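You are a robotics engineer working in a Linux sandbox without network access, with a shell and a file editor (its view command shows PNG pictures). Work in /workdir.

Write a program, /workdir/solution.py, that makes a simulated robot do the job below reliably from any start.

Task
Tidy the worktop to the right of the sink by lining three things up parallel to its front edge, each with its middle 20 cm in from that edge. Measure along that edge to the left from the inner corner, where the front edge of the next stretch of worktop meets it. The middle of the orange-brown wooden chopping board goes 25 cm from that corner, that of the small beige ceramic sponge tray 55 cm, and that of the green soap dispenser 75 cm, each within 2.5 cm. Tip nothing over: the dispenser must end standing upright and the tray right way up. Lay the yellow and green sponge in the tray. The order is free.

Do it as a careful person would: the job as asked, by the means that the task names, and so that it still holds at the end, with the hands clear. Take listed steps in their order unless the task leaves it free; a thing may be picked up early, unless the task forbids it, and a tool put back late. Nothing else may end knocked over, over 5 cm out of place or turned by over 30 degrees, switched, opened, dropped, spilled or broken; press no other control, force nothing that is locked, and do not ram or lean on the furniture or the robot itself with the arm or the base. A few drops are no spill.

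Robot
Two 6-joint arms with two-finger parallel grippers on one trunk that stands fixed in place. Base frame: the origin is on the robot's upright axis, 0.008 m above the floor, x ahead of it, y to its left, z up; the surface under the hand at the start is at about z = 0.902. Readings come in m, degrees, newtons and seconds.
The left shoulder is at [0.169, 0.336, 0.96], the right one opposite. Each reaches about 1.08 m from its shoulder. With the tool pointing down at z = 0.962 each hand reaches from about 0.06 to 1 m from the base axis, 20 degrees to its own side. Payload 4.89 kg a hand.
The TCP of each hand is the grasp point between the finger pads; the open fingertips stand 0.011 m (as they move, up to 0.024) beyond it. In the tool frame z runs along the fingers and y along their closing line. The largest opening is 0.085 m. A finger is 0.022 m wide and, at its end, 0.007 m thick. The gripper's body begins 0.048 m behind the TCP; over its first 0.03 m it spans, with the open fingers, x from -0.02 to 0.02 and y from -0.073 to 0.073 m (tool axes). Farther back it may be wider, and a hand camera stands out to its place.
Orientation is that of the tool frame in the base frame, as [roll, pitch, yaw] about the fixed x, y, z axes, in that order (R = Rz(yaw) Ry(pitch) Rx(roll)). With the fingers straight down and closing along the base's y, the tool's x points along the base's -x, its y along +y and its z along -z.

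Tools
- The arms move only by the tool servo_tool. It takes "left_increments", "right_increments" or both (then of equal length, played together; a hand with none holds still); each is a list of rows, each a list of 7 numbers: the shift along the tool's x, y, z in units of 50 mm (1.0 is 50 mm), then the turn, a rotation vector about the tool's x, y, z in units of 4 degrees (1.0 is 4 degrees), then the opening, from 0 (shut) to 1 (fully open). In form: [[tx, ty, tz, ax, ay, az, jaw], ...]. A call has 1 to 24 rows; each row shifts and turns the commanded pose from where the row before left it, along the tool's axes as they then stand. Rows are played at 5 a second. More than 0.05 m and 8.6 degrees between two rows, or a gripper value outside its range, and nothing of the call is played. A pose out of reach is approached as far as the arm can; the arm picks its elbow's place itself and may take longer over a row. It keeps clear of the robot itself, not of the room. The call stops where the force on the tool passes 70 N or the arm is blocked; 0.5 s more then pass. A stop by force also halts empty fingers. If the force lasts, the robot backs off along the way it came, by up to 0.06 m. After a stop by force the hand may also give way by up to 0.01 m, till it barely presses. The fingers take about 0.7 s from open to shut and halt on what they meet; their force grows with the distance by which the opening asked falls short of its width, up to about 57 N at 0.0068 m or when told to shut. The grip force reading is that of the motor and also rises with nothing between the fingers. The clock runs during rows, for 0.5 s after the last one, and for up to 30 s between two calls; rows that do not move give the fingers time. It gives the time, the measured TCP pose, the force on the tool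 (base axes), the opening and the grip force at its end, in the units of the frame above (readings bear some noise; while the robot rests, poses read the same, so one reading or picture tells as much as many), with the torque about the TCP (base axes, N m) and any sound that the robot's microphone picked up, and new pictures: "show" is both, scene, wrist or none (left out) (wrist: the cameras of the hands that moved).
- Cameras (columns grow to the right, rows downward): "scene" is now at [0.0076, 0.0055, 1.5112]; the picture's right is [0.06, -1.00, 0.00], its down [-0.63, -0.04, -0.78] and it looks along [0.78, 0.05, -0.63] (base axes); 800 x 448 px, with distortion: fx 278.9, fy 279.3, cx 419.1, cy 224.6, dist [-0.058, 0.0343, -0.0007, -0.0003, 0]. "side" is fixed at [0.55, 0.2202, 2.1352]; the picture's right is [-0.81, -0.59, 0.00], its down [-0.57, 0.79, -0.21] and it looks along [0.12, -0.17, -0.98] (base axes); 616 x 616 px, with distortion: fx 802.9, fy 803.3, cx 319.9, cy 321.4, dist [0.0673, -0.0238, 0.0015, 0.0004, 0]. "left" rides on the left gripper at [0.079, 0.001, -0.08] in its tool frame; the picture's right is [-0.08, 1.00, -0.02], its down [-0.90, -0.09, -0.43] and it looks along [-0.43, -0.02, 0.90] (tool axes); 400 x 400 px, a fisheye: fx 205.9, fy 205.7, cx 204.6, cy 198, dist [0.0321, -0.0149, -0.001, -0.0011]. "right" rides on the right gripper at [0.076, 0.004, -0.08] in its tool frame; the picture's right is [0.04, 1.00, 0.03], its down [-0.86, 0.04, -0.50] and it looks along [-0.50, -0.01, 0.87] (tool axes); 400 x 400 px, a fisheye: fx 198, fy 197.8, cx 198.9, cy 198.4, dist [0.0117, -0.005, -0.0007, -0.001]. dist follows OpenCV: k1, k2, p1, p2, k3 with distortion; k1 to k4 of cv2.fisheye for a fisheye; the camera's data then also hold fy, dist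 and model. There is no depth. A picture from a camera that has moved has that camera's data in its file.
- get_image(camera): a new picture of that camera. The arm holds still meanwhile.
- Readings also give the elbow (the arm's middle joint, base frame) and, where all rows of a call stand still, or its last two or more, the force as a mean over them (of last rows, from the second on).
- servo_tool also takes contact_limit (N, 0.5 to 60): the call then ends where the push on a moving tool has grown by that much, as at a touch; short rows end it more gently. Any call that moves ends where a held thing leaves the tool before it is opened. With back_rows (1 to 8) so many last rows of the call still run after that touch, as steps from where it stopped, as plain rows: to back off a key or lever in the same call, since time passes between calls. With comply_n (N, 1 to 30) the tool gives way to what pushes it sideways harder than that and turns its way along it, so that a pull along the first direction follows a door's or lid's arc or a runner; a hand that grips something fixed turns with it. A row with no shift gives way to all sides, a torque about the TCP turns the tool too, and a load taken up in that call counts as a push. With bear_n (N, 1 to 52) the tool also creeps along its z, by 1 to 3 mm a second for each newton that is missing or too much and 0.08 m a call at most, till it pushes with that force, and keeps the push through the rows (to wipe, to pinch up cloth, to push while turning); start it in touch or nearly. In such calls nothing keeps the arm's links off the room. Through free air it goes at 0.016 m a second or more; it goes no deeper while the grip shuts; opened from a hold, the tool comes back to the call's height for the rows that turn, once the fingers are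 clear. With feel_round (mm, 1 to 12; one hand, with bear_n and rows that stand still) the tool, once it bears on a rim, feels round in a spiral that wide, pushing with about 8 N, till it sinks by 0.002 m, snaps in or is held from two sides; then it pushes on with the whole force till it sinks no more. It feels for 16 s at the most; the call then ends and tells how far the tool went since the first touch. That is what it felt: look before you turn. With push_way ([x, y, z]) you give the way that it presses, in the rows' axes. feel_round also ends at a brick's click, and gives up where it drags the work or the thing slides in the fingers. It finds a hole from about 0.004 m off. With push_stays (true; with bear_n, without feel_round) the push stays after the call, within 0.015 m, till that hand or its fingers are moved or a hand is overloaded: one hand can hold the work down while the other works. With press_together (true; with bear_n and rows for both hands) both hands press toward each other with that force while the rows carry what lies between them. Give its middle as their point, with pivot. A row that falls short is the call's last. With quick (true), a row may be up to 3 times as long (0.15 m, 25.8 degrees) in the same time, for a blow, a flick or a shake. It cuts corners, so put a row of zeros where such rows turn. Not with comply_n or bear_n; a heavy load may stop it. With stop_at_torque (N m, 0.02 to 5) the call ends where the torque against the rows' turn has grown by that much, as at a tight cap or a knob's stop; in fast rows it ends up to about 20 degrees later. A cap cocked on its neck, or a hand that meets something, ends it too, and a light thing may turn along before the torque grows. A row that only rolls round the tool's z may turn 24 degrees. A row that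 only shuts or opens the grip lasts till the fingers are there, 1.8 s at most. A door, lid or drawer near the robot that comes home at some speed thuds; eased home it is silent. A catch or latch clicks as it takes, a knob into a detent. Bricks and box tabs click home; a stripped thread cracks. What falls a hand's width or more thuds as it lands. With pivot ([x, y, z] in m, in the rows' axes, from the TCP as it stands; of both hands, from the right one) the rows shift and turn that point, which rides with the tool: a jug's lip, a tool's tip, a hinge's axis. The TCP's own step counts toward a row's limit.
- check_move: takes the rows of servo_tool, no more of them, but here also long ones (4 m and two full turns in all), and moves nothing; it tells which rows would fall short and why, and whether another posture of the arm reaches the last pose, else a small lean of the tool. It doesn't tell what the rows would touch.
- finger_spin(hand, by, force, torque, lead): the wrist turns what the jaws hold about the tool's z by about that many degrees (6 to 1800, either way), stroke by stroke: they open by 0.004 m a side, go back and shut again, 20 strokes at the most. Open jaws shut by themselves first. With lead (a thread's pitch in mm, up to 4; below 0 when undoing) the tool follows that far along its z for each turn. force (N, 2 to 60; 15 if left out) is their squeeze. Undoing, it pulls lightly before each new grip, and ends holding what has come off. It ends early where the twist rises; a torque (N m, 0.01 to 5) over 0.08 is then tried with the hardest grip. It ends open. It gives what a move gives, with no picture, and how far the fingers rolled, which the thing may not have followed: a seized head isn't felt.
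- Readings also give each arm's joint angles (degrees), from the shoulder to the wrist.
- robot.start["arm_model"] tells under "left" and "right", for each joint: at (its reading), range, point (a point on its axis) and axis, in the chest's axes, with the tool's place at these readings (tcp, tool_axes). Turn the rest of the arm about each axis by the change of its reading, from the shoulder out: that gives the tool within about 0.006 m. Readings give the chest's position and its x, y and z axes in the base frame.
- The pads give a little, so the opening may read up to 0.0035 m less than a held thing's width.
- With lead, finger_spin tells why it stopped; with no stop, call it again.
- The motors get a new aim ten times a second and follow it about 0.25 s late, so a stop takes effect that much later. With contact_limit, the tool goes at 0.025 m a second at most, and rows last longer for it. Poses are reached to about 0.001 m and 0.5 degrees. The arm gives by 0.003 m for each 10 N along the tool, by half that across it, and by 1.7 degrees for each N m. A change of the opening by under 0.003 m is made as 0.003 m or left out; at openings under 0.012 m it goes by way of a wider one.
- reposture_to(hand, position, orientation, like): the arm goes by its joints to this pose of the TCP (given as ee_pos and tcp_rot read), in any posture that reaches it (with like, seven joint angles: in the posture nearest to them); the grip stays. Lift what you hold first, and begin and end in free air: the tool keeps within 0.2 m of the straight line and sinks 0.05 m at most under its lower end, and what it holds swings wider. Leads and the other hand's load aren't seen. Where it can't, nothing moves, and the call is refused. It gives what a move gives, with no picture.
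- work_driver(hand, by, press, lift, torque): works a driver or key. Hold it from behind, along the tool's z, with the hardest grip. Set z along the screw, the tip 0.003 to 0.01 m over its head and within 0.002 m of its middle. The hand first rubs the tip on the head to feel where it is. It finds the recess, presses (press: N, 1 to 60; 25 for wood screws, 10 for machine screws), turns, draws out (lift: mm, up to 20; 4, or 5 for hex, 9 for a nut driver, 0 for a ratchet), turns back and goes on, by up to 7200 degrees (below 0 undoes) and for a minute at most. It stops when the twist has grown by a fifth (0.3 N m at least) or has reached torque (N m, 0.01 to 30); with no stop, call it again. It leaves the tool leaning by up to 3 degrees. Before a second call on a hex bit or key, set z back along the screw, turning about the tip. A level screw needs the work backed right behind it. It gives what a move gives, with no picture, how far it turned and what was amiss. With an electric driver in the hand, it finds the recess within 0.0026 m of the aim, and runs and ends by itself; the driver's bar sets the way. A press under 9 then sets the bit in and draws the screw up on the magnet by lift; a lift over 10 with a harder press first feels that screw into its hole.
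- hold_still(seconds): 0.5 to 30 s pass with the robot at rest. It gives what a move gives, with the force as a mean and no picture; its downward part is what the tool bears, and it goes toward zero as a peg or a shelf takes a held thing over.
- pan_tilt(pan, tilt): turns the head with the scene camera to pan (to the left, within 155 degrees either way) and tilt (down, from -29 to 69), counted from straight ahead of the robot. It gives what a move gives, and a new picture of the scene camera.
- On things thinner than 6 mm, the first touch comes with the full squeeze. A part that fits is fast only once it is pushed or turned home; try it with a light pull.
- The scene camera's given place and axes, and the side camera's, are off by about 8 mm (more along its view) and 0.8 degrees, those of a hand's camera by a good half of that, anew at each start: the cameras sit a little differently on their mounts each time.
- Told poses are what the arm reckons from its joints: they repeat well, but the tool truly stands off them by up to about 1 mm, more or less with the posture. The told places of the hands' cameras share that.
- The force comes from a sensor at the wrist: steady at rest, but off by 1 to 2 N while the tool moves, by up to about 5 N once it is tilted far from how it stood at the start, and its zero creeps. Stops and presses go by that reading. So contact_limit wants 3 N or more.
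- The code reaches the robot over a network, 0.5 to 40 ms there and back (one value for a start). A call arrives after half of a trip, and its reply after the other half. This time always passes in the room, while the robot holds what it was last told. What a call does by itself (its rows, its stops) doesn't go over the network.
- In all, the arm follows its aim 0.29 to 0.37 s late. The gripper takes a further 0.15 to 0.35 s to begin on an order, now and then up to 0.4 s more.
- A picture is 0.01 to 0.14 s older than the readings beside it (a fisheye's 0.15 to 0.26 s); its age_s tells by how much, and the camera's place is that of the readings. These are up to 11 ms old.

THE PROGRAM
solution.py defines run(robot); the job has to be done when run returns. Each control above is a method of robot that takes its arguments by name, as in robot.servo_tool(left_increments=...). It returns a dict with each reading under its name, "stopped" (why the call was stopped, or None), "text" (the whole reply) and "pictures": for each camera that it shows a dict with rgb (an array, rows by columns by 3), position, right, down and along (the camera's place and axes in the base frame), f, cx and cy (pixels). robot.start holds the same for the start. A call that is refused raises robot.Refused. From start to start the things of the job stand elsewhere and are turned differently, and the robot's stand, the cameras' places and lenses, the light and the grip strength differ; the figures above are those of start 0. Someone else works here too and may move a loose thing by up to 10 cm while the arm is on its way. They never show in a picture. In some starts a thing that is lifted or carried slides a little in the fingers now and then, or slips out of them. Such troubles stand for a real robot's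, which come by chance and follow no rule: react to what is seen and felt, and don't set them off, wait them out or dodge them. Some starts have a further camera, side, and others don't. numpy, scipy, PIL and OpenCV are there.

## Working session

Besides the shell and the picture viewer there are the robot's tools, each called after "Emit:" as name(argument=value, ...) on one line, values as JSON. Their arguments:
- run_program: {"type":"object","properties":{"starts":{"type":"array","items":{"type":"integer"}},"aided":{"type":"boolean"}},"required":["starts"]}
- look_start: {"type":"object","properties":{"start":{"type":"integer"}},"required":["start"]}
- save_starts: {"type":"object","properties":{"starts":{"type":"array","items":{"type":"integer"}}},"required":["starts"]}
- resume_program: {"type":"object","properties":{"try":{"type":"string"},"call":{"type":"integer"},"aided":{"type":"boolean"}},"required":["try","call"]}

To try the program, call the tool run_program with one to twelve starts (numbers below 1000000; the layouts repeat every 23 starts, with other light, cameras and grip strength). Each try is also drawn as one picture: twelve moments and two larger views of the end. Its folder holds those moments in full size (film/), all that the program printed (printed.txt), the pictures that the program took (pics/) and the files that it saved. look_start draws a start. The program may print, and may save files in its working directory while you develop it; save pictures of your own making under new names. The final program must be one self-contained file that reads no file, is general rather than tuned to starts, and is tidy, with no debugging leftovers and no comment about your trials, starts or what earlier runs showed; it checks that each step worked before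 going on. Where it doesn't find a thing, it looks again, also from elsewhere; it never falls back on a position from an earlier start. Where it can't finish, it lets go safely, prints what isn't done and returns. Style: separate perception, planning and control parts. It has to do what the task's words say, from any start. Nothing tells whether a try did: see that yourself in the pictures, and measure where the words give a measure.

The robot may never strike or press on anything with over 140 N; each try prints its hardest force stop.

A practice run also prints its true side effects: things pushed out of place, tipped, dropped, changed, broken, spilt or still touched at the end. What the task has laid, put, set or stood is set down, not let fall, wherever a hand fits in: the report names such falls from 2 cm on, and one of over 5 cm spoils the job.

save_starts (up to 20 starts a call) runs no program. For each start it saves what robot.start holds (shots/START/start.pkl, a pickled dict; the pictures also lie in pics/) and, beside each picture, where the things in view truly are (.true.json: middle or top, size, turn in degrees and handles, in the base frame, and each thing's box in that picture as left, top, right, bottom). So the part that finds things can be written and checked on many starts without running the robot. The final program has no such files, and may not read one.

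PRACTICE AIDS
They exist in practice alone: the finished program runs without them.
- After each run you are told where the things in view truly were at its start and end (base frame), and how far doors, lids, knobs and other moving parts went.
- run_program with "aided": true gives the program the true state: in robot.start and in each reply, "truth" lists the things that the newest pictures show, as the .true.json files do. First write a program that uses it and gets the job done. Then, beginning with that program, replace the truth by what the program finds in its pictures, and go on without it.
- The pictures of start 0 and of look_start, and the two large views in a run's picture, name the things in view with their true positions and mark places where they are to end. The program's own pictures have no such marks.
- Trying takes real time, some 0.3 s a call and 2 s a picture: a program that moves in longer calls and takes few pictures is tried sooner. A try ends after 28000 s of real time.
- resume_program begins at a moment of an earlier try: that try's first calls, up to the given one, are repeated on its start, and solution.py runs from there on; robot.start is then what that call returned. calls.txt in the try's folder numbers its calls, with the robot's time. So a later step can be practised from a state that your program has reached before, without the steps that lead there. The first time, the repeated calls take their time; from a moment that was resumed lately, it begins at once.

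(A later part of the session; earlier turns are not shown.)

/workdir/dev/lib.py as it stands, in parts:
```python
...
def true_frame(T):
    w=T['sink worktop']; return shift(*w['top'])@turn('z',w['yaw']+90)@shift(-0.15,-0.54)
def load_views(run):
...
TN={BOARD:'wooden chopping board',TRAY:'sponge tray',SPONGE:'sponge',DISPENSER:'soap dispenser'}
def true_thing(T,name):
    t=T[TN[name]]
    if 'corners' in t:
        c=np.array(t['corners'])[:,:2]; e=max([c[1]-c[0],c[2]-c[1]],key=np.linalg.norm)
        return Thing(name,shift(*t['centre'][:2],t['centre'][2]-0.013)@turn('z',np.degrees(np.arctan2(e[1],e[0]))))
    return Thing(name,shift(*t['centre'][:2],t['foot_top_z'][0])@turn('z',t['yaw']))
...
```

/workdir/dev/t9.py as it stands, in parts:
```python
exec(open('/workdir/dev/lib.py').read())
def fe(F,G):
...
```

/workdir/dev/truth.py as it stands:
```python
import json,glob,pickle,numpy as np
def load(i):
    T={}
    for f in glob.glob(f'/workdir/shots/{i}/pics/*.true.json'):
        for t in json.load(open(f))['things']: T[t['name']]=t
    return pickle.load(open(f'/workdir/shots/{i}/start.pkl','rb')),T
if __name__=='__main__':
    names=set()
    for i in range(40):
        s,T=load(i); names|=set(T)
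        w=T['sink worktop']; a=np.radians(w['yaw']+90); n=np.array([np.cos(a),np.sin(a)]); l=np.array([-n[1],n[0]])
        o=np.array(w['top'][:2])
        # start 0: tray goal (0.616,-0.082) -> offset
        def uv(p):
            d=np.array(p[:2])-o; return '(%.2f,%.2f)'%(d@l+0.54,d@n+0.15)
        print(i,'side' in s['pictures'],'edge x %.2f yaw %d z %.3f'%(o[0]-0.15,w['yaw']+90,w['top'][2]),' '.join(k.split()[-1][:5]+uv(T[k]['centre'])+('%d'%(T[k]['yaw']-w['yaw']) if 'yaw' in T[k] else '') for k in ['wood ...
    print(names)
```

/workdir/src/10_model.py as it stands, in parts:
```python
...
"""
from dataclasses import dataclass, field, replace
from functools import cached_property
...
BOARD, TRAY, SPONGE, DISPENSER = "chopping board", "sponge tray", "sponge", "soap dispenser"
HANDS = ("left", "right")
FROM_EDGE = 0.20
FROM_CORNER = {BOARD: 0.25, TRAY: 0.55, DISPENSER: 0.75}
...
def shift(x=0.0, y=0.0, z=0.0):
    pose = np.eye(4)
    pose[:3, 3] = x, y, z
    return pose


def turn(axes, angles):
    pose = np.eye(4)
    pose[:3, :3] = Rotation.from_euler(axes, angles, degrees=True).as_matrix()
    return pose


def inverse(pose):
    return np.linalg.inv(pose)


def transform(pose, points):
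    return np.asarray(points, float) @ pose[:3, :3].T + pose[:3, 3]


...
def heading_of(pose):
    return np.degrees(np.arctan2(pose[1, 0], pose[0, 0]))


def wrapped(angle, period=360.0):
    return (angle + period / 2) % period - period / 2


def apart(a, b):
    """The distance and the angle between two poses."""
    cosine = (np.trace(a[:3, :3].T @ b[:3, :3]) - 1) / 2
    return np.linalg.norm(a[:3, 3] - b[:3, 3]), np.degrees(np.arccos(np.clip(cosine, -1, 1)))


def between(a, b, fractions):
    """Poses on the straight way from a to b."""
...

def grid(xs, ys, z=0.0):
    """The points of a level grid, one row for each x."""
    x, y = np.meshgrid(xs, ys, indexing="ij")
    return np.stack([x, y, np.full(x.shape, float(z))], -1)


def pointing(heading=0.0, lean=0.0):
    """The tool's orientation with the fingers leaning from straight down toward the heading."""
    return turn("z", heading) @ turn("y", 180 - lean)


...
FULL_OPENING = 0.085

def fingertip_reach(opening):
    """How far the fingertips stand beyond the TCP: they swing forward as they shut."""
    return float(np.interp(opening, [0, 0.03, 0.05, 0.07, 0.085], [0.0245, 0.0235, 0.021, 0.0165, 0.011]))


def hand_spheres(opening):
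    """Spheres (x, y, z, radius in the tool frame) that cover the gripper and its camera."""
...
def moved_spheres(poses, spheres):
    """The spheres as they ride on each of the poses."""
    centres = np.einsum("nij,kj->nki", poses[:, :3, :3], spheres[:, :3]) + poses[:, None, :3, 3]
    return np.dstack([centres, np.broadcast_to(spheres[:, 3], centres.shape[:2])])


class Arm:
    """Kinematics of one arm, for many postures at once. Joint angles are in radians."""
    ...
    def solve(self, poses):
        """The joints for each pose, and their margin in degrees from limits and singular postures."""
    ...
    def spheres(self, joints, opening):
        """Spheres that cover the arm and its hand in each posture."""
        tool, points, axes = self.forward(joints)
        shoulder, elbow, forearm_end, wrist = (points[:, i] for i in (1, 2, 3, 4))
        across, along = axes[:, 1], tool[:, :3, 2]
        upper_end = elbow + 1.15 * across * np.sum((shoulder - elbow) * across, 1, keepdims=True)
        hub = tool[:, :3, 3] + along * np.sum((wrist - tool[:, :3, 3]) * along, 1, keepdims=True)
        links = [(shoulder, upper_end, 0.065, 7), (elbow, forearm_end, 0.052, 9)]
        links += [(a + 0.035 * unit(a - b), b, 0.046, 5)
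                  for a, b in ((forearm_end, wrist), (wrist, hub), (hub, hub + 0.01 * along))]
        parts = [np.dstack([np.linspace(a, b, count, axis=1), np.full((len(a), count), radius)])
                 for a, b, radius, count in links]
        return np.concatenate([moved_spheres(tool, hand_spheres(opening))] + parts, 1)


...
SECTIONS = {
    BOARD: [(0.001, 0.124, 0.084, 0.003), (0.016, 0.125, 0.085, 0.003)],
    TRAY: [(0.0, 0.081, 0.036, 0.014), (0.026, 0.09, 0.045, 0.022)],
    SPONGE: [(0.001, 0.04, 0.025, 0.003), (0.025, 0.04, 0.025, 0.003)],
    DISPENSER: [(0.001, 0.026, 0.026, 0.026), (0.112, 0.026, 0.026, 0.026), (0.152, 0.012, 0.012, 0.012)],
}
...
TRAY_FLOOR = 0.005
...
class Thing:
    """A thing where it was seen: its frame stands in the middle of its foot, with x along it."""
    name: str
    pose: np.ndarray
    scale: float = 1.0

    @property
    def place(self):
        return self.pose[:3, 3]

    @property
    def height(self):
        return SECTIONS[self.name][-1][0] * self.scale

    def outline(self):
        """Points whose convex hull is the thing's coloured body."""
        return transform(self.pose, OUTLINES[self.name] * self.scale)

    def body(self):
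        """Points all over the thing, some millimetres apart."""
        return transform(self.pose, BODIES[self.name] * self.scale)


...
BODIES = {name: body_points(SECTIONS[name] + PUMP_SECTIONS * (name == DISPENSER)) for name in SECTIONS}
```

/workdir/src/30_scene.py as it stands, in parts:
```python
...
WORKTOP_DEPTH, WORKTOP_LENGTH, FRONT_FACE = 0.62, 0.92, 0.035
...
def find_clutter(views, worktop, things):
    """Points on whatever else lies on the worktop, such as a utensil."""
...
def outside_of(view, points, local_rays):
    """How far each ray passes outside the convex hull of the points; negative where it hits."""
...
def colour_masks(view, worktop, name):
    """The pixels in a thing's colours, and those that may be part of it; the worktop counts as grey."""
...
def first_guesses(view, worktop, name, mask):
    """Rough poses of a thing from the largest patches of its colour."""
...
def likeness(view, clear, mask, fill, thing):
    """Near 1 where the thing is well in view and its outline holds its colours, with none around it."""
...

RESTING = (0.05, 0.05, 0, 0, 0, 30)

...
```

```bash
cd /workdir && python - <<'EOF'
p='src/10_model.py'; s=open(p).read()
s=s.replace('from dataclasses import dataclass, field, replace','from dataclasses import dataclass, replace')
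s=s.replace('''def grid(xs, ys, z=0.0):''','''def along(waypoints, step, swing):
    """Poses from the first waypoint to the last, at most that step and swing apart."""
    poses = [waypoints[0][None]]
    for a, b in zip(waypoints, waypoints[1:]):
        count = int(max(np.divide(apart(a, b), (step, swing)))) + 1
        poses.append(between(a, b, np.arange(1, count + 1) / count))
    return np.concatenate(poses)


def grid(xs, ys, z=0.0):''')
s=s.replace('across, along = axes[:, 1], tool[:, :3, 2]','across, ahead = axes[:, 1], tool[:, :3, 2]').replace('+ along * np.sum((wrist - tool[:, :3, 3]) * along, 1','+ ahead * np.sum((wrist - tool[:, :3, 3]) * ahead, 1').replace('hub + 0.01 * along','hub + 0.01 * ahead')
s=s.replace('''    """A thing where it was seen: its frame stands in the middle of its foot, with x along it."""
    name: str
    pose: np.ndarray
    scale: float = 1.0
''','''    """A thing where it was seen, give or take the doubt. Its frame stands in its foot, x along it."""
    name: str
    pose: np.ndarray
    scale: float = 1.0
    doubt: float = 0.05
''')
open(p,'w').write(s)
p='src/30_scene.py'; s=open(p).read()
a=s.index('RESTING =')
s=s[:a]+'''RESTING, HELD = (0.05, 0.05, 0, 0, 0, 30), (0.01, 0.003, 0.006, 2, 8, 2)


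def find_thing(view, worktop, name, known, spread=RESTING):
    """The best sighting of a thing in a view, or None.

    The known things serve as first guess and keep the two green ones from being mixed up.
    """
    mask, fill = colour_masks(view, worktop, name)
    clear = view.clear
    rival = known.get({SPONGE: DISPENSER, DISPENSER: SPONGE}.get(name))
    if rival:
        clear = clear & (outside_of(view, rival.outline(), view.pixel_rays) > 0.003)
    mask = mask & clear
    guesses = [known[name]] if name in known else []
    if spread is RESTING:
        guesses += first_guesses(view, worktop, name, mask)
    best, best_score = None, 0.72
    for thing in filter(None, (fit_outline(view, clear, mask, guess, spread) for guess in guesses)):
        inward, leftward, _ = transform(inverse(worktop), thing.place)
        score = likeness(view, clear, mask, fill, thing)
        if score > best_score and -0.02 < inward < WORKTOP_DEPTH and 0.05 < leftward < WORKTOP_LENGTH + 0.1:
            sight = view.eye - thing.place
            best, best_score = replace(thing, doubt=0.012 * sight @ sight / sight[2] + 0.03 * (1 - score)), score
        if best_score > 0.93:
            break
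    return best


class Scene:
    """What is known of the worktop, and of the things and the clutter on it."""

    def __init__(self, worktop):
        self.worktop, self.things, self.clutter = worktop, {}, np.empty((0, 3))

    def take_stock(self, views):
        """Finds everything afresh, each thing where most of the views agree on it."""
        self.things = {}
        for name in (BOARD, TRAY, DISPENSER, SPONGE):
            sightings = list(filter(None, (find_thing(view, self.worktop, name, self.things) for view in views)))
            groups = [[b for b in sightings if np.linalg.norm(a.place - b.place) < 0.04] for a in sightings]
            if groups:
                group = max(groups, key=lambda group: sum(1 / thing.doubt for thing in group))
                self.things[name] = min(group, key=lambda thing: thing.doubt)
        self.clutter = find_clutter(views, self.worktop, self.things.values())

    def observe(self, view):
        """Takes over the sightings that are better than before or show a change; gives the names seen."""
        seen = set()
        for name in (BOARD, TRAY, DISPENSER, SPONGE):
            new = find_thing(view, self.worktop, name, self.things)
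            if new is None:
                continue
            seen.add(name)
            old = self.things.setdefault(name, new)
            # A thing looks the same when turned end for end, and the dispenser however it is turned.
            change = heading_of(new.pose) - heading_of(old.pose)
            real_change = 0 if name == DISPENSER else wrapped(change, 180)
            if new.doubt < old.doubt + 0.002 or np.linalg.norm(new.place - old.place) > new.doubt + old.doubt:
                self.things[name] = replace(new, pose=new.pose @ turn("z", real_change - change))
        return seen

    def sponge_offset(self):
        """The sponge's pose in the tray's frame, or None unless both are known and it lies over the tray."""
        if SPONGE not in self.things or TRAY not in self.things:
            return None
        offset = inverse(self.things[TRAY].pose) @ self.things[SPONGE].pose
        return offset if (np.abs(offset[:2, 3]) < SECTIONS[TRAY][-1][1:3]).all() else None


'''
open(p,'w').write(s)
EOF
cat > src/40_plan.py <<'EOF'
# --------------------------------------------------------------------------------------------------
# Planning
# --------------------------------------------------------------------------------------------------

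TRAVEL_HEIGHT = 0.28
STANDOFFS = {BOARD: (0.13, 0.05, 0.015), TRAY: (0.13, 0.06, 0.028), SPONGE: (0.13, 0.06, 0.028),
             DISPENSER: (0.14, 0.1, 0.07, 0.045, 0.022)}
LIFTS = {BOARD: (0.0,), TRAY: (0.012, 0.044), SPONGE: (0.04,), DISPENSER: (0.009, 0.042)}
COMFORTABLE = 4.0


@dataclass(frozen=True, eq=False)
class Grasp:
    """The tool's pose in a thing's frame, once the shutting fingers have turned that frame by the skew.

    A rough grasp only serves to bring a thing to where it can be taken better.
    """
    hold: np.ndarray
    opening: float
    cost: float
    skew: float = 0.0
    rough: bool = False

    def on(self, thing):
        return thing.pose @ turn("z", self.skew) @ self.hold


@dataclass(frozen=True, eq=False)
class Move:
    """One hand's way of taking a thing to the goal; the route lists the thing's poses after the lift."""
    name: str
    hand: str
    grasp: Grasp
    goal: np.ndarray
    cost: float
    lift: float = 0.0
    route: tuple = ()


def board_grasps(board):
    """The board is too wide for the jaws, so the open fingertips press on it and slide it."""
    for offset, heading in product((0, -0.035, 0.035), range(0, 360, 30)):
        hold = shift(0, offset, board.height + fingertip_reach(FULL_OPENING)) @ pointing(heading)
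        yield Grasp(hold, FULL_OPENING, 25 * abs(offset))


def tray_grasps(tray):
    """The fingers pinch a wall, leaning as it does."""
    long_walls = [(heading, 0.037, offset, 35 * abs(offset))
                  for heading in (90, 270) for offset in (0, -0.018, 0.018, -0.036, 0.036)]
    end_walls = [(heading, 0.082, 0, 2.5) for heading in (0, 180)]
    for (heading, out, offset, cost), spin in product(long_walls + end_walls, (-90, 90)):
        tips = turn("z", heading) @ shift(-out * tray.scale, offset, 0.0105) @ pointing(0, 18) @ turn("z", spin)
        yield Grasp(tips @ shift(0, 0, -fingertip_reach(0)), 0.028, cost)


def sponge_grasps(sponge):
    """The fingers take the long sides; a far sponge needs them pitched, rolled or askew."""
    for end, skew, pitch, roll in product((0, 180), (0, -14, 14, -26, 26), (0, -15, 15, -28, 28, -42), (0, -15, 15, -28, 28)):
        opening = FULL_OPENING if skew or roll else 0.072
        sines = np.abs(np.sin(np.radians([pitch, roll])))
        height = max(0.42 * sponge.height + 0.006 * sines[0], 0.003 + sines @ (0.011, 0.036))
        tips = shift(0, 0, height) @ turn("x", roll) @ pointing(0, pitch)
        cost = (skew / 22) ** 2 + (pitch / 40) ** 2 + (roll / 18) ** 2
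        yield Grasp(tips @ shift(0, 0, -fingertip_reach(0.045)), opening, cost, end + skew, rough=roll != 0)


def dispenser_grasps(dispenser):
    """The fingers take the bottle from the side, so that the hand stays clear of the pump."""
    for heading, lean in product(range(0, 360, 12), (58, 66)):
        hold = shift(0, 0, 0.57 * dispenser.height) @ pointing(0, lean) @ shift(0, 0, -0.005)
        yield Grasp(hold, FULL_OPENING, (lean - 58) / 20, heading)


GRASPS = {BOARD: board_grasps, TRAY: tray_grasps, SPONGE: sponge_grasps, DISPENSER: dispenser_grasps}


def goal_of(scene, name):
    """Where a thing is to end: the long ones lie along the front edge."""
    if name == SPONGE:
        return scene.things[TRAY].pose @ shift(0, 0, TRAY_FLOOR)
    return scene.worktop @ shift(FROM_EDGE, FROM_CORNER[name]) @ turn("z", 90)


def shortfall(gaps, wanted, hard=True):
    """A cost that grows as a gap falls short of the wanted one; if hard, infinite once it is shut."""
    cost = 4 * np.maximum(0, 1 - gaps / wanted) ** 2
    return np.where(gaps > 0, cost, np.inf) if hard else cost


def gaps_to(points, spheres):
    """The gap from each sphere to the nearest of the points, where that is small enough to matter."""
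    return cKDTree(points).query(spheres[..., :3], distance_upper_bound=0.12)[0] - spheres[..., 3]


class Planner:
    """Chooses grasps, routes and ways that are in reach and keep the arms off everything else."""

    def __init__(self, hands, scene):
        self.hands, self.scene, self.failures = hands, scene, []

    def parking(self, hand):
        side = 0.56 if hand == "left" else -0.52
        return shift(0.42, side, self.scene.worktop[2, 3] + TRAVEL_HEIGHT) @ pointing()

    def room_cost(self, spheres):
        """The cost of nearness to the worktop, the wall, the corner's appliances, the tap and the trunk."""
        inward, leftward, height = np.moveaxis(transform(inverse(self.scene.worktop), spheres[..., :3]), -1, 0)
        radius = spheres[..., 3]
        top = np.where(radius > 0.01, height - 0.004, height + 0.02)
        corner = leftward - np.minimum(0.1, 0.6 * inward - 0.1)
        tap = np.maximum(1.15 - leftward, 0.3 - inward)
        trunk = np.linalg.norm(spheres[..., :2], axis=-1) - 0.09
        limits = (top, 0.015), (WORKTOP_DEPTH - inward, 0.015), (corner, 0.03), (tap, 0.03), (trunk, 0.04)
        return sum(shortfall(np.where(inward > -0.1 if gap is corner else True, gap - radius, 1).min(1), wanted)
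                   for gap, wanted in limits)

    def crowding(self, spheres, without=(), touching=(), hard=True):
        """The cost of nearness to things and clutter. The fingers may be at those that they are touching."""
        cost = shortfall(gaps_to(self.scene.clutter, spheres).min(1), 0.02, hard=False)
        for name, thing in self.scene.things.items():
            if name in touching:
                cost += shortfall(gaps_to(thing.body(), spheres[:, spheres[0, :, 3] > 0.0165]).min(1), 0.008)
            elif name not in without:
                cost += shortfall(gaps_to(thing.body(), spheres).min(1), 0.05 if name == DISPENSER else 0.02, hard)
        return cost

    def risk(self, hand, poses, opening, without=(), touching=()):
        """How unwelcome each tool pose is: zero with room all round, infinite where it is impossible."""
        arm, other = self.hands.arms[hand], other_hand(hand)
        joints, margin = arm.solve(poses)
        cost = shortfall(margin, 18)
        reached = np.isfinite(cost)
        if reached.any():
            spheres = arm.spheres(joints[reached], opening)
            idle = self.hands.arms[other].spheres(self.hands.arms[other].solve(self.parking(other)[None])[0], 0)[0]
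            cost[reached] += self.room_cost(spheres) + self.crowding(spheres, without, touching)
            cost[reached] += shortfall(gaps_to(idle[:, :3], spheres).min(1) - 0.05, 0.02)
        return cost

    def way_to(self, hand, target):
        """Waypoints for the empty hand, over the top of everything unless it is a short way; or None."""
        start, level = self.hands.pose(hand), self.scene.worktop[2, 3]
        ways = [[target]] if apart(start, target)[0] < 0.12 else []
        for height in (TRAVEL_HEIGHT, TRAVEL_HEIGHT - 0.1):
            up, over = (shift(0, 0, max(0, level + height - pose[2, 3])) @ pose for pose in (start, target))
            middle = (up[:3, 3] + over[:3, 3]) / 2
            ways += [[up, over, target], [up, shift(*middle) @ pointing(), over, target],
                     [up, shift(0.55, *middle[1:]) @ pointing(), over, target],
                     [shift(0.6, *middle[1:]) @ pointing(), target]]
        best, least = None, np.inf
        for way in ways:
            poses = along([start, *way], 0.025, 8)
            cost = self.risk(hand, poses, self.hands.opening(hand))[min(3, len(poses) - 1):].max()
            if cost < least - 0.5:
                best, least = way, cost
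            if least < 1:
                break
        return best

    def viewpoint(self, hand, wanted):
        """The nearest comfortable pose to the one wanted for a look, or None."""
        changes = np.array(list(product((0, -0.06, 0.06, -0.12, 0.12, 0.18), (0, -0.06, 0.06), (0, -25, 25))))
        poses = np.array([shift(x, y) @ wanted @ turn("z", spin) for x, y, spin in changes])
        cost = self.risk(hand, poses, FULL_OPENING) + np.abs(changes) @ (3, 4, 0.01)
        return poses[cost.argmin()] if np.isfinite(cost.min()) else None

    def next_move(self, names):
        """A move for the first of these things that has a comfortable one, else the least awkward; or None."""
        moves = []
        for name in names:
            turns = range(0, 360, 15 if name == DISPENSER else 180)
            move = self.best_move(name, [goal_of(self.scene, name) @ turn("z", angle) for angle in turns])
            if move and move.cost < COMFORTABLE:
                return move
            moves.append(move)
        if SPONGE in names:
            moves.append(self.best_move(SPONGE, self.staging_places(SPONGE), staging=True))
        return min(filter(None, moves), key=lambda move: move.cost, default=None)

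    def staging_places(self, name):
        """Poses on the most open spots in easy reach, for a thing that is to be taken afresh."""
        spots = transform(self.scene.worktop, grid(np.arange(0.3, 0.44, 0.03), np.arange(0.3, 0.85, 0.03)))
        spots = spots[np.linalg.norm(spots - self.scene.things[name].place, axis=-1) > 0.05]
        taken = np.vstack([self.scene.clutter] + [t.body() for t in self.scene.things.values() if t.name != name])
        room = np.minimum(cKDTree(taken).query(spots)[0], 0.09)
        order = np.argsort(np.linalg.norm(spots - self.scene.things[name].place, axis=1) - 10 * room)
        return [shift(*spot) @ turn("z", angle) for spot in spots[order[:6:3]] for angle in range(0, 360, 45)]

    def carried(self, name):
        return (TRAY, SPONGE) if name == TRAY and self.scene.sponge_offset() is not None else (name,)

    def best_move(self, name, goals, staging=False):
        """The cheapest move of a thing to one of the goals, or None."""
        grasps = [grasp for grasp in GRASPS[name](self.scene.things[name]) if staging or not grasp.rough]
        options = [option for hand in HANDS for option in self.options(name, hand, grasps, goals)]
        best = None
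        for option in sorted(options, key=lambda option: option.cost)[:8]:
            if best and best.cost < option.cost + 0.7:
                break
            best = min(filter(None, (best, self.routed(option))), key=lambda move: move.cost, default=None)
        return replace(best, cost=best.cost + 2.5) if best and staging else best

    def options(self, name, hand, grasps, goals):
        """The moves, as yet without a route, whose two ends this hand can manage."""
        thing = self.scene.things[name]
        touching = (SPONGE, TRAY) if name == SPONGE else (name,)
        backs = np.array([shift(0, 0, -back) for back in (0, 0.02, 0.06, STANDOFFS[name][0])])

        def end_costs(poses, opening, without):
            ends = (np.array(poses)[:, None] @ backs).reshape(-1, 4, 4)
            near = [other for other in touching if other not in without]
            return self.risk(hand, ends, opening, without, near).reshape(len(poses), -1).max(1)

        picks = []
        for opening in {grasp.opening for grasp in grasps}:
            group = [grasp for grasp in grasps if grasp.opening == opening]
            poses = [grasp.on(thing) for grasp in group]
            for grasp, pose, cost in zip(group, poses, end_costs(poses, opening, ())):
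                setbacks = sum(failure[:2] == (name, hand) and apart(pose, failure[2])[1] < 20
                               for failure in self.failures)
                picks.append((cost + grasp.cost + setbacks + apart(pose, pointing())[1] / 200, grasp, pose))
        picks = [pick for pick in sorted(picks, key=lambda pick: pick[0])[:12] if np.isfinite(pick[0])]
        for cost, grasp, pose in picks:
            places = [goal @ grasp.hold for goal in goals]
            for goal, place, extra in zip(goals, places, end_costs(places, grasp.opening, self.carried(name))):
                if np.isfinite(extra):
                    yield Move(name, hand, grasp, goal, cost + extra + apart(pose, place)[1] / 90)

    def routed(self, move):
        """The move with its best route: as low as can be, straight or round what is in the way; or None."""
        thing, carried = self.scene.things[move.name], self.carried(move.name)
        start = thing.pose @ turn("z", move.grasp.skew)
        body = BODIES[move.name][::len(BODIES[move.name]) // 400 + 1] * thing.scale
        load = np.column_stack([body, np.full(len(body), 0.002)])
        detours = transform(self.scene.worktop, grid(np.arange(0.1, 0.56, 0.06), np.arange(0.2, 0.88, 0.06)))
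        turned = between(start, move.goal, (0, 0.5, 1))
        vias = [turned[1]] + [shift(*(spot - pose[:3, 3])) @ pose for spot in detours.reshape(-1, 3) for pose in turned]
        lengths = np.array([apart(start, via)[0] + apart(via, move.goal)[0] for via in vias])
        efforts = 8 * (lengths - lengths[0]) + 0.2 * (np.arange(len(vias)) > 0)
        routes = [(effort + 2.5 * level, via, lift)
                  for effort, via in zip(efforts, vias) for level, lift in enumerate(LIFTS[move.name])]
        best, least = None, 12.0
        for cost, via, lift in sorted(routes, key=lambda route: route[0]):
            if cost > least - 0.3:
                break
            route = tuple(shift(0, 0, self.scene.worktop[2, 3] + lift - pose[2, 3]) @ pose
                          for pose in (start, via, move.goal))
            poses = along(route, 0.025, 12)
            crowding = self.crowding(moved_spheres(poses, load), carried, hard=False)
            cost += np.maximum(0, crowding - max(crowding[-1], crowding[0] / 2)).sum() / 2
            if cost < least - 0.3:
                cost += self.crowding(moved_spheres(poses @ move.grasp.hold, hand_spheres(0.05)), carried).mean()
            if cost < least - 0.3:
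                cost += self.risk(move.hand, poses @ move.grasp.hold, move.grasp.opening, carried).mean()
            if cost < least - 0.3:
                best, least = replace(move, cost=move.cost + cost, lift=lift, route=route[1:]), cost
        return best


EOF
python - <<'EOF'
p='/workdir/src/10_model.py'; s=open(p).read()
s=s.replace('''def fingertip_reach''','''def other_hand(hand):
    return HANDS[1 - HANDS.index(hand)]


def fingertip_reach''')
open(p,'w').write(s)
EOF
cat > dev/t12.py <<'EOF'
exec(open('/workdir/dev/lib.py').read())
sys.path.insert(0,'dev'); from truth import load
class FakeHands:
    def __init__(s,st): s.arms={h:Arm(st,h) for h in HANDS}; s.p={}
    def pose(s,h): return s.p[h]
    def opening(s,h): return 0.085
def whisk_pts(T):
    w=T['whisk']; 
    if 'corners' in w:
        c=np.array(w['corners'])[:,:2]; e=max([c[1]-c[0],c[2]-c[1]],key=np.linalg.norm); yaw=np.degrees(np.arctan2(e[1],e[0]))
    else: yaw=w['yaw']
    P=shift(*w['centre'][:2],T['sink worktop']['top'][2])@turn('z',yaw)
    return transform(P,np.vstack([grid(np.arange(-.11,.111,.006),np.arange(-.018,.019,.006),z).reshape(-1,3) for z in (.008,.018,.028)]))
if __name__=='__main__':
  jig=float(sys.argv[1]); rng=np.random.default_rng(int(sys.argv[2]))
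  for i in [int(a) for a in sys.argv[3:]] or range(23):
    st,T=load(i); F=true_frame(T); sc=Scene(F)
    if any(TN[n] not in T for n in TN): print(i,'missing'); continue
    sc.things={n:true_thing(T,n) for n in TN}
    if 'whisk' in T: sc.clutter=whisk_pts(T)
    H=FakeHands(st); P=Planner(H,sc); H.p={h:P.parking(h) for h in HANDS}
    todo=[BOARD,TRAY,SPONGE,DISPENSER]; out=[]; jigged=set()
    while todo and len(out)<7:
        t=time.time(); m=P.next_move([n for n in todo if n!=SPONGE or TRAY not in todo])
        if m is None: out.append('NONE %s %s'%(todo,[transform(inverse(F),sc.things[n].place)[:2] for n in todo])); break
        th=sc.things[m.name]
        if jig and m.name not in jigged:
            jigged.add(m.name)
            for k in range(50):
                a=rng.uniform(0,6.3); r=rng.uniform(0.04,jig); new=replace(th,pose=shift(r*np.cos(a),r*np.sin(a))@th.pose@turn('z',rng.uniform(-20,20)))
                b=transform(inverse(F),new.body()); oth=np.vstack([sc.clutter]+[x.body() for x in sc.things.values() if x is not th])
                if b[:,0].max()<.615 and b[:,0].min()>0 and b[:,1].max()<.94 and cKDTree(oth).query(new.body())[0].min()>.008: sc.things[m.name]=new; break
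            continue
        H.p[other_hand(m.hand)]=P.parking(other_hand(m.hand))
        g=m.grasp.on(th); w=P.way_to(m.hand,g@shift(0,0,-STANDOFFS[m.name][0])); H.p[m.hand]=m.goal@m.grasp.hold@shift(0,0,-STANDOFFS[m.name][0]); w2=P.way_to(m.hand,P.parking(m.hand))
        done=apart(m.goal,goal_of(sc,m.name))[0]<0.001
        out.append('%s%s %s c%.1f(g%.1f) L%.0f w%s%s %.0fs'%(m.name[-4:],'' if done else '*',m.hand[0],m.cost,m.grasp.cost,m.lift*1000,len(w) if w else 'X',len(w2) if w2 else 'X',time.time()-t))
        sc.things[m.name]=replace(th,pose=m.goal)
        if done: todo.remove(m.name)
    print(i,' | '.join(out),flush=True)
EOF
python -c "
import sys; sys.path.insert(0,'dev')
from truth import load
print(load(0)[1]['whisk'])"; timeout 550 python dev/t12.py 0 0
```

```text
{'name': 'whisk', 'centre': [0.786, -0.185, 0.916], 'size': [0.214, 0.029, 0.028], 'yaw': -56.0, 'tilt': 0, 'foot_top_z': [0.902, 0.93], 'handles': [[0.761, -0.148, 0.913]], 'box': [8, 266, 29, 295]}
0 NONE ['chopping board', 'sponge tray', 'sponge', 'soap dispenser'] [array([0.1685, 0.4621]), array([0.3475, 0.8124]), array([0.5341, 0.6671]), array([0.5235, 0.8899])]
1 NONE ['chopping board', 'sponge tray', 'sponge', 'soap dispenser'] [array([0.1901, 0.4592]), array([0.3921, 0.7376]), array([0.5113, 0.5967]), array([0.4431, 0.8727])]
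2 NONE ['chopping board', 'sponge tray', 'sponge', 'soap dispenser'] [array([0.2019, 0.5428]), array([0.3877, 0.7234]), array([0.5264, 0.363 ]), array([0.5624, 0.7655])]
3 NONE ['chopping board', 'sponge tray', 'sponge', 'soap dispenser'] [array([0.117 , 0.4725]), array([0.318 , 0.7803]), array([0.5095, 0.5005]), array([0.4723, 0.8113])]
4 NONE ['chopping board', 'sponge tray', 'sponge', 'soap dispenser'] [array([0.1714, 0.4932]), array([0.3133, 0.7744]), array([0.5745, 0.4601]), array([0.5713, 0.8275])]
5 NONE ['chopping board', 'sponge tray', 'sponge', 'soap dispenser'] [array([0.1886, 0.3187]), array([0.3574, 0.7862]), array([0.5444, 0.5426]), array([0.5374, 0.8287])]
6 NONE ['chopping board', 'sponge tray', 'sponge', 'soap dispenser'] [array([0.1281, 0.2476]), array([0.3373, 0.8133]), array([0.5129, 0.7804]), array([0.5741, 0.8795])]
7 NONE ['chopping board', 'sponge tray', 'sponge', 'soap dispenser'] [array([0.2302, 0.4356]), array([0.3398, 0.8117]), array([0.5587, 0.5779]), array([0.5273, 0.9005])]
8 NONE ['chopping board', 'sponge tray', 'sponge', 'soap dispenser'] [array([0.119 , 0.2753]), array([0.337 , 0.7782]), array([0.5653, 0.5552]), array([0.5584, 0.8518])]
9 NONE ['chopping board', 'sponge tray', 'sponge', 'soap dispenser'] [array([0.1076, 0.4933]), array([0.5196, 0.6211]), array([0.4797, 0.3494]), array([0.5398, 0.7921])]
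10 NONE ['chopping board', 'sponge tray', 'sponge', 'soap dispenser'] [array([0.1957, 0.3457]), array([0.341 , 0.7468]), array([0.5378, 0.3706]), array([0.4156, 0.8854])]
11 NONE ['chopping board', 'sponge tray', 'sponge', 'soap dispenser'] [array([0.1   , 0.5072]), array([0.363 , 0.7603]), array([0.5356, 0.4611]), array([0.513 , 0.8566])]
12 NONE ['chopping board', 'sponge tray', 'sponge', 'soap dispenser'] [array([0.144, 0.411]), array([0.483, 0.594]), array([0.487, 0.406]), array([0.597, 0.767])]
13 NONE ['chopping board', 'sponge tray', 'sponge', 'soap dispenser'] [array([0.2246, 0.3594]), array([0.4087, 0.7414]), array([0.5194, 0.5472]), array([0.5957, 0.7635])]
14 NONE ['chopping board', 'sponge tray', 'sponge', 'soap dispenser'] [array([0.1241, 0.4605]), array([0.3196, 0.8002]), array([0.4322, 0.734 ]), array([0.5298, 0.8783])]
15 NONE ['chopping board', 'sponge tray', 'sponge', 'soap dispenser'] [array([0.1275, 0.4546]), array([0.3437, 0.8454]), array([0.4733, 0.7537]), array([0.4737, 0.9017])]
16 NONE ['chopping board', 'sponge tray', 'sponge', 'soap dispenser'] [array([0.1401, 0.3309]), array([0.4754, 0.7371]), array([0.566 , 0.5757]), array([0.5844, 0.8845])]
17 NONE ['chopping board', 'sponge tray', 'sponge', 'soap dispenser'] [array([0.1049, 0.3384]), array([0.5194, 0.6312]), array([0.5049, 0.3875]), array([0.542 , 0.7925])]
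18 NONE ['chopping board', 'sponge tray', 'sponge', 'soap dispenser'] [array([0.1269, 0.3259]), array([0.3393, 0.7858]), array([0.5754, 0.6058]), array([0.4549, 0.8681])]
19 NONE ['chopping board', 'sponge tray', 'sponge', 'soap dispenser'] [array([0.1374, 0.4315]), array([0.389 , 0.7918]), array([0.566 , 0.6848]), array([0.5892, 0.8213])]
20 NONE ['chopping board', 'sponge tray', 'sponge', 'soap dispenser'] [array([0.227, 0.483]), array([0.301, 0.736]), array([0.532, 0.763]), array([0.409, 0.855])]
21 NONE ['chopping board', 'sponge tray', 'sponge', 'soap dispenser'] [array([0.1043, 0.4184]), array([0.452 , 0.7972]), array([0.5092, 0.3936]), array([0.5908, 0.8425])]
22 NONE ['chopping board', 'sponge tray', 'sponge', 'soap dispenser'] [array([0.1497, 0.4169]), array([0.3425, 0.8074]), array([0.4976, 0.5499]), array([0.5652, 0.8537])]
```

```bash
cd /workdir && python - <<'EOF'
p='src/40_plan.py'; s=open(p).read()
s=s.replace('''        top = np.where(radius > 0.01, height - 0.004, height + 0.02)
''','''        top = np.maximum(np.where(radius > 0.01, height - 0.004, height + 0.02), np.minimum(-inward, leftward))
''').replace('''        return sum(shortfall(np.where(inward > -0.1 if gap is corner else True, gap - radius, 1).min(1), wanted)
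                   for gap, wanted in limits)
''','''        return sum(shortfall((gaps - radius).min(1), wanted) for gaps, wanted in limits)
''')
open(p,'w').write(s)
EOF
timeout 570 python dev/t12.py 0 0
```

```text
0 oard r c0.3(g0.0) L0 w33 0s | tray l c0.5(g0.0) L12 w33 0s | onge r c2.5(g1.5) L40 w23 0s | nser l c0.3(g0.0) L9 w33 0s
1 oard r c0.2(g0.0) L0 w33 0s | tray l c0.7(g0.0) L12 w33 0s | onge r c1.8(g0.9) L40 w23 0s | nser l c0.3(g0.0) L9 w33 0s
2 oard r c0.3(g0.0) L0 w33 0s | tray l c0.5(g0.0) L12 w33 0s | onge r c3.4(g1.5) L40 w23 1s | nser l c0.3(g0.0) L9 w33 0s
3 oard r c0.3(g0.0) L0 w33 0s | tray l c0.7(g0.0) L12 w33 0s | onge r c1.7(g0.0) L40 w23 1s | nser l c0.3(g0.0) L9 w33 0s
4 oard r c0.3(g0.0) L0 w33 0s | tray l c0.5(g0.0) L12 w33 0s | onge r c2.2(g0.1) L40 w23 1s | nser l c0.3(g0.0) L9 w34 0s
5 oard r c0.3(g0.0) L0 w33 0s | tray l c0.5(g0.0) L12 w33 0s | onge r c1.7(g0.1) L40 w33 1s | nser l c0.3(g0.0) L9 w34 0s
6 oard r c0.3(g0.0) L0 w33 0s | tray l c0.5(g0.0) L12 w33 0s | onge l c1.2(g0.1) L40 w33 0s | nser l c0.3(g0.0) L9 w33 0s
7 oard r c0.3(g0.0) L0 w3X 0s | tray l c0.5(g0.0) L12 w33 0s | onge r c2.3(g0.5) L40 w4X 1s | nser l c0.3(g0.0) L9 w34 0s
8 oard r c0.3(g0.0) L0 w33 0s | tray r c0.5(g0.0) L12 w33 0s | onge r c1.8(g0.1) L40 w33 1s | nser r c0.3(g0.0) L9 w33 0s
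9 oard r c0.3(g0.0) L0 w33 0s | nser l c0.3(g0.0) L9 w34 20s | tray r c4.2(g0.0) L44 w33 22s | onge r c0.9(g0.0) L40 w33 0s
10 oard r c0.3(g0.0) L0 w33 0s | tray l c0.5(g0.0) L12 w33 0s | onge r c1.7(g0.0) L40 w43 1s | nser l c0.3(g0.0) L9 w33 0s
11 oard r c0.2(g0.0) L0 w33 0s | tray l c0.5(g0.0) L12 w33 0s | onge l c2.2(g1.1) L40 w43 0s | nser l c0.3(g0.0) L9 w33 0s
12 oard r c0.3(g0.0) L0 w33 0s | tray l c3.7(g0.0) L12 w33 14s | onge r c2.1(g0.0) L40 w23 3s | nser l c0.5(g0.0) L9 w34 0s
13 oard r c0.3(g0.0) L0 w33 0s | tray l c0.8(g0.0) L12 w33 0s | onge r c1.7(g0.1) L40 w23 0s | nser l c0.3(g0.0) L9 w34 0s
14 oard r c0.3(g0.0) L0 w33 0s | tray l c0.6(g0.0) L12 w33 0s | onge l c1.2(g0.1) L40 w33 0s | nser l c0.3(g0.0) L9 w33 0s
15 oard r c0.3(g0.0) L0 w33 0s | tray l c0.5(g0.0) L12 w33 0s | onge l c0.8(g0.1) L40 w33 0s | nser l c0.3(g0.0) L9 w33 0s
16 oard r c0.2(g0.0) L0 w33 0s | tray l c0.5(g0.0) L12 w33 0s | onge l c1.5(g0.5) L40 w23 0s | nser l c0.3(g0.0) L9 w34 0s
17 oard r c0.3(g0.0) L0 w33 0s | tray l c0.5(g0.0) L12 w33 0s | onge r c3.2(g1.5) L40 w33 0s | nser l c0.3(g0.0) L9 w34 0s
18 oard r c0.3(g0.0) L0 w33 0s | tray l c0.5(g0.0) L12 w33 0s | onge r c3.3(g1.9) L40 w23 0s | nser l c0.3(g0.0) L9 w33 1s
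19 oard r c0.3(g0.0) L0 w33 0s | tray l c0.5(g0.0) L12 w33 0s | onge r c1.2(g0.1) L40 w33 0s | nser l c0.4(g0.0) L9 w34 0s
20 oard r c0.3(g0.0) L0 w33 0s | tray l c0.5(g0.0) L12 w33 0s | onge r c2.3(g0.9) L40 w23 0s | nser l c0.3(g0.0) L9 w33 0s
21 oard r c0.3(g0.0) L0 w33 0s | tray l c0.5(g0.0) L12 w33 0s | onge r c0.9(g0.0) L40 w33 0s | nser r c0.7(g0.0) L9 w33 0s
22 oard r c0.3(g0.0) L0 w33 0s | tray l c0.5(g0.0) L12 w33 0s | onge l c1.3(g0.0) L40 w23 2s | nser r c0.5(g0.0) L9 w33 1s
```

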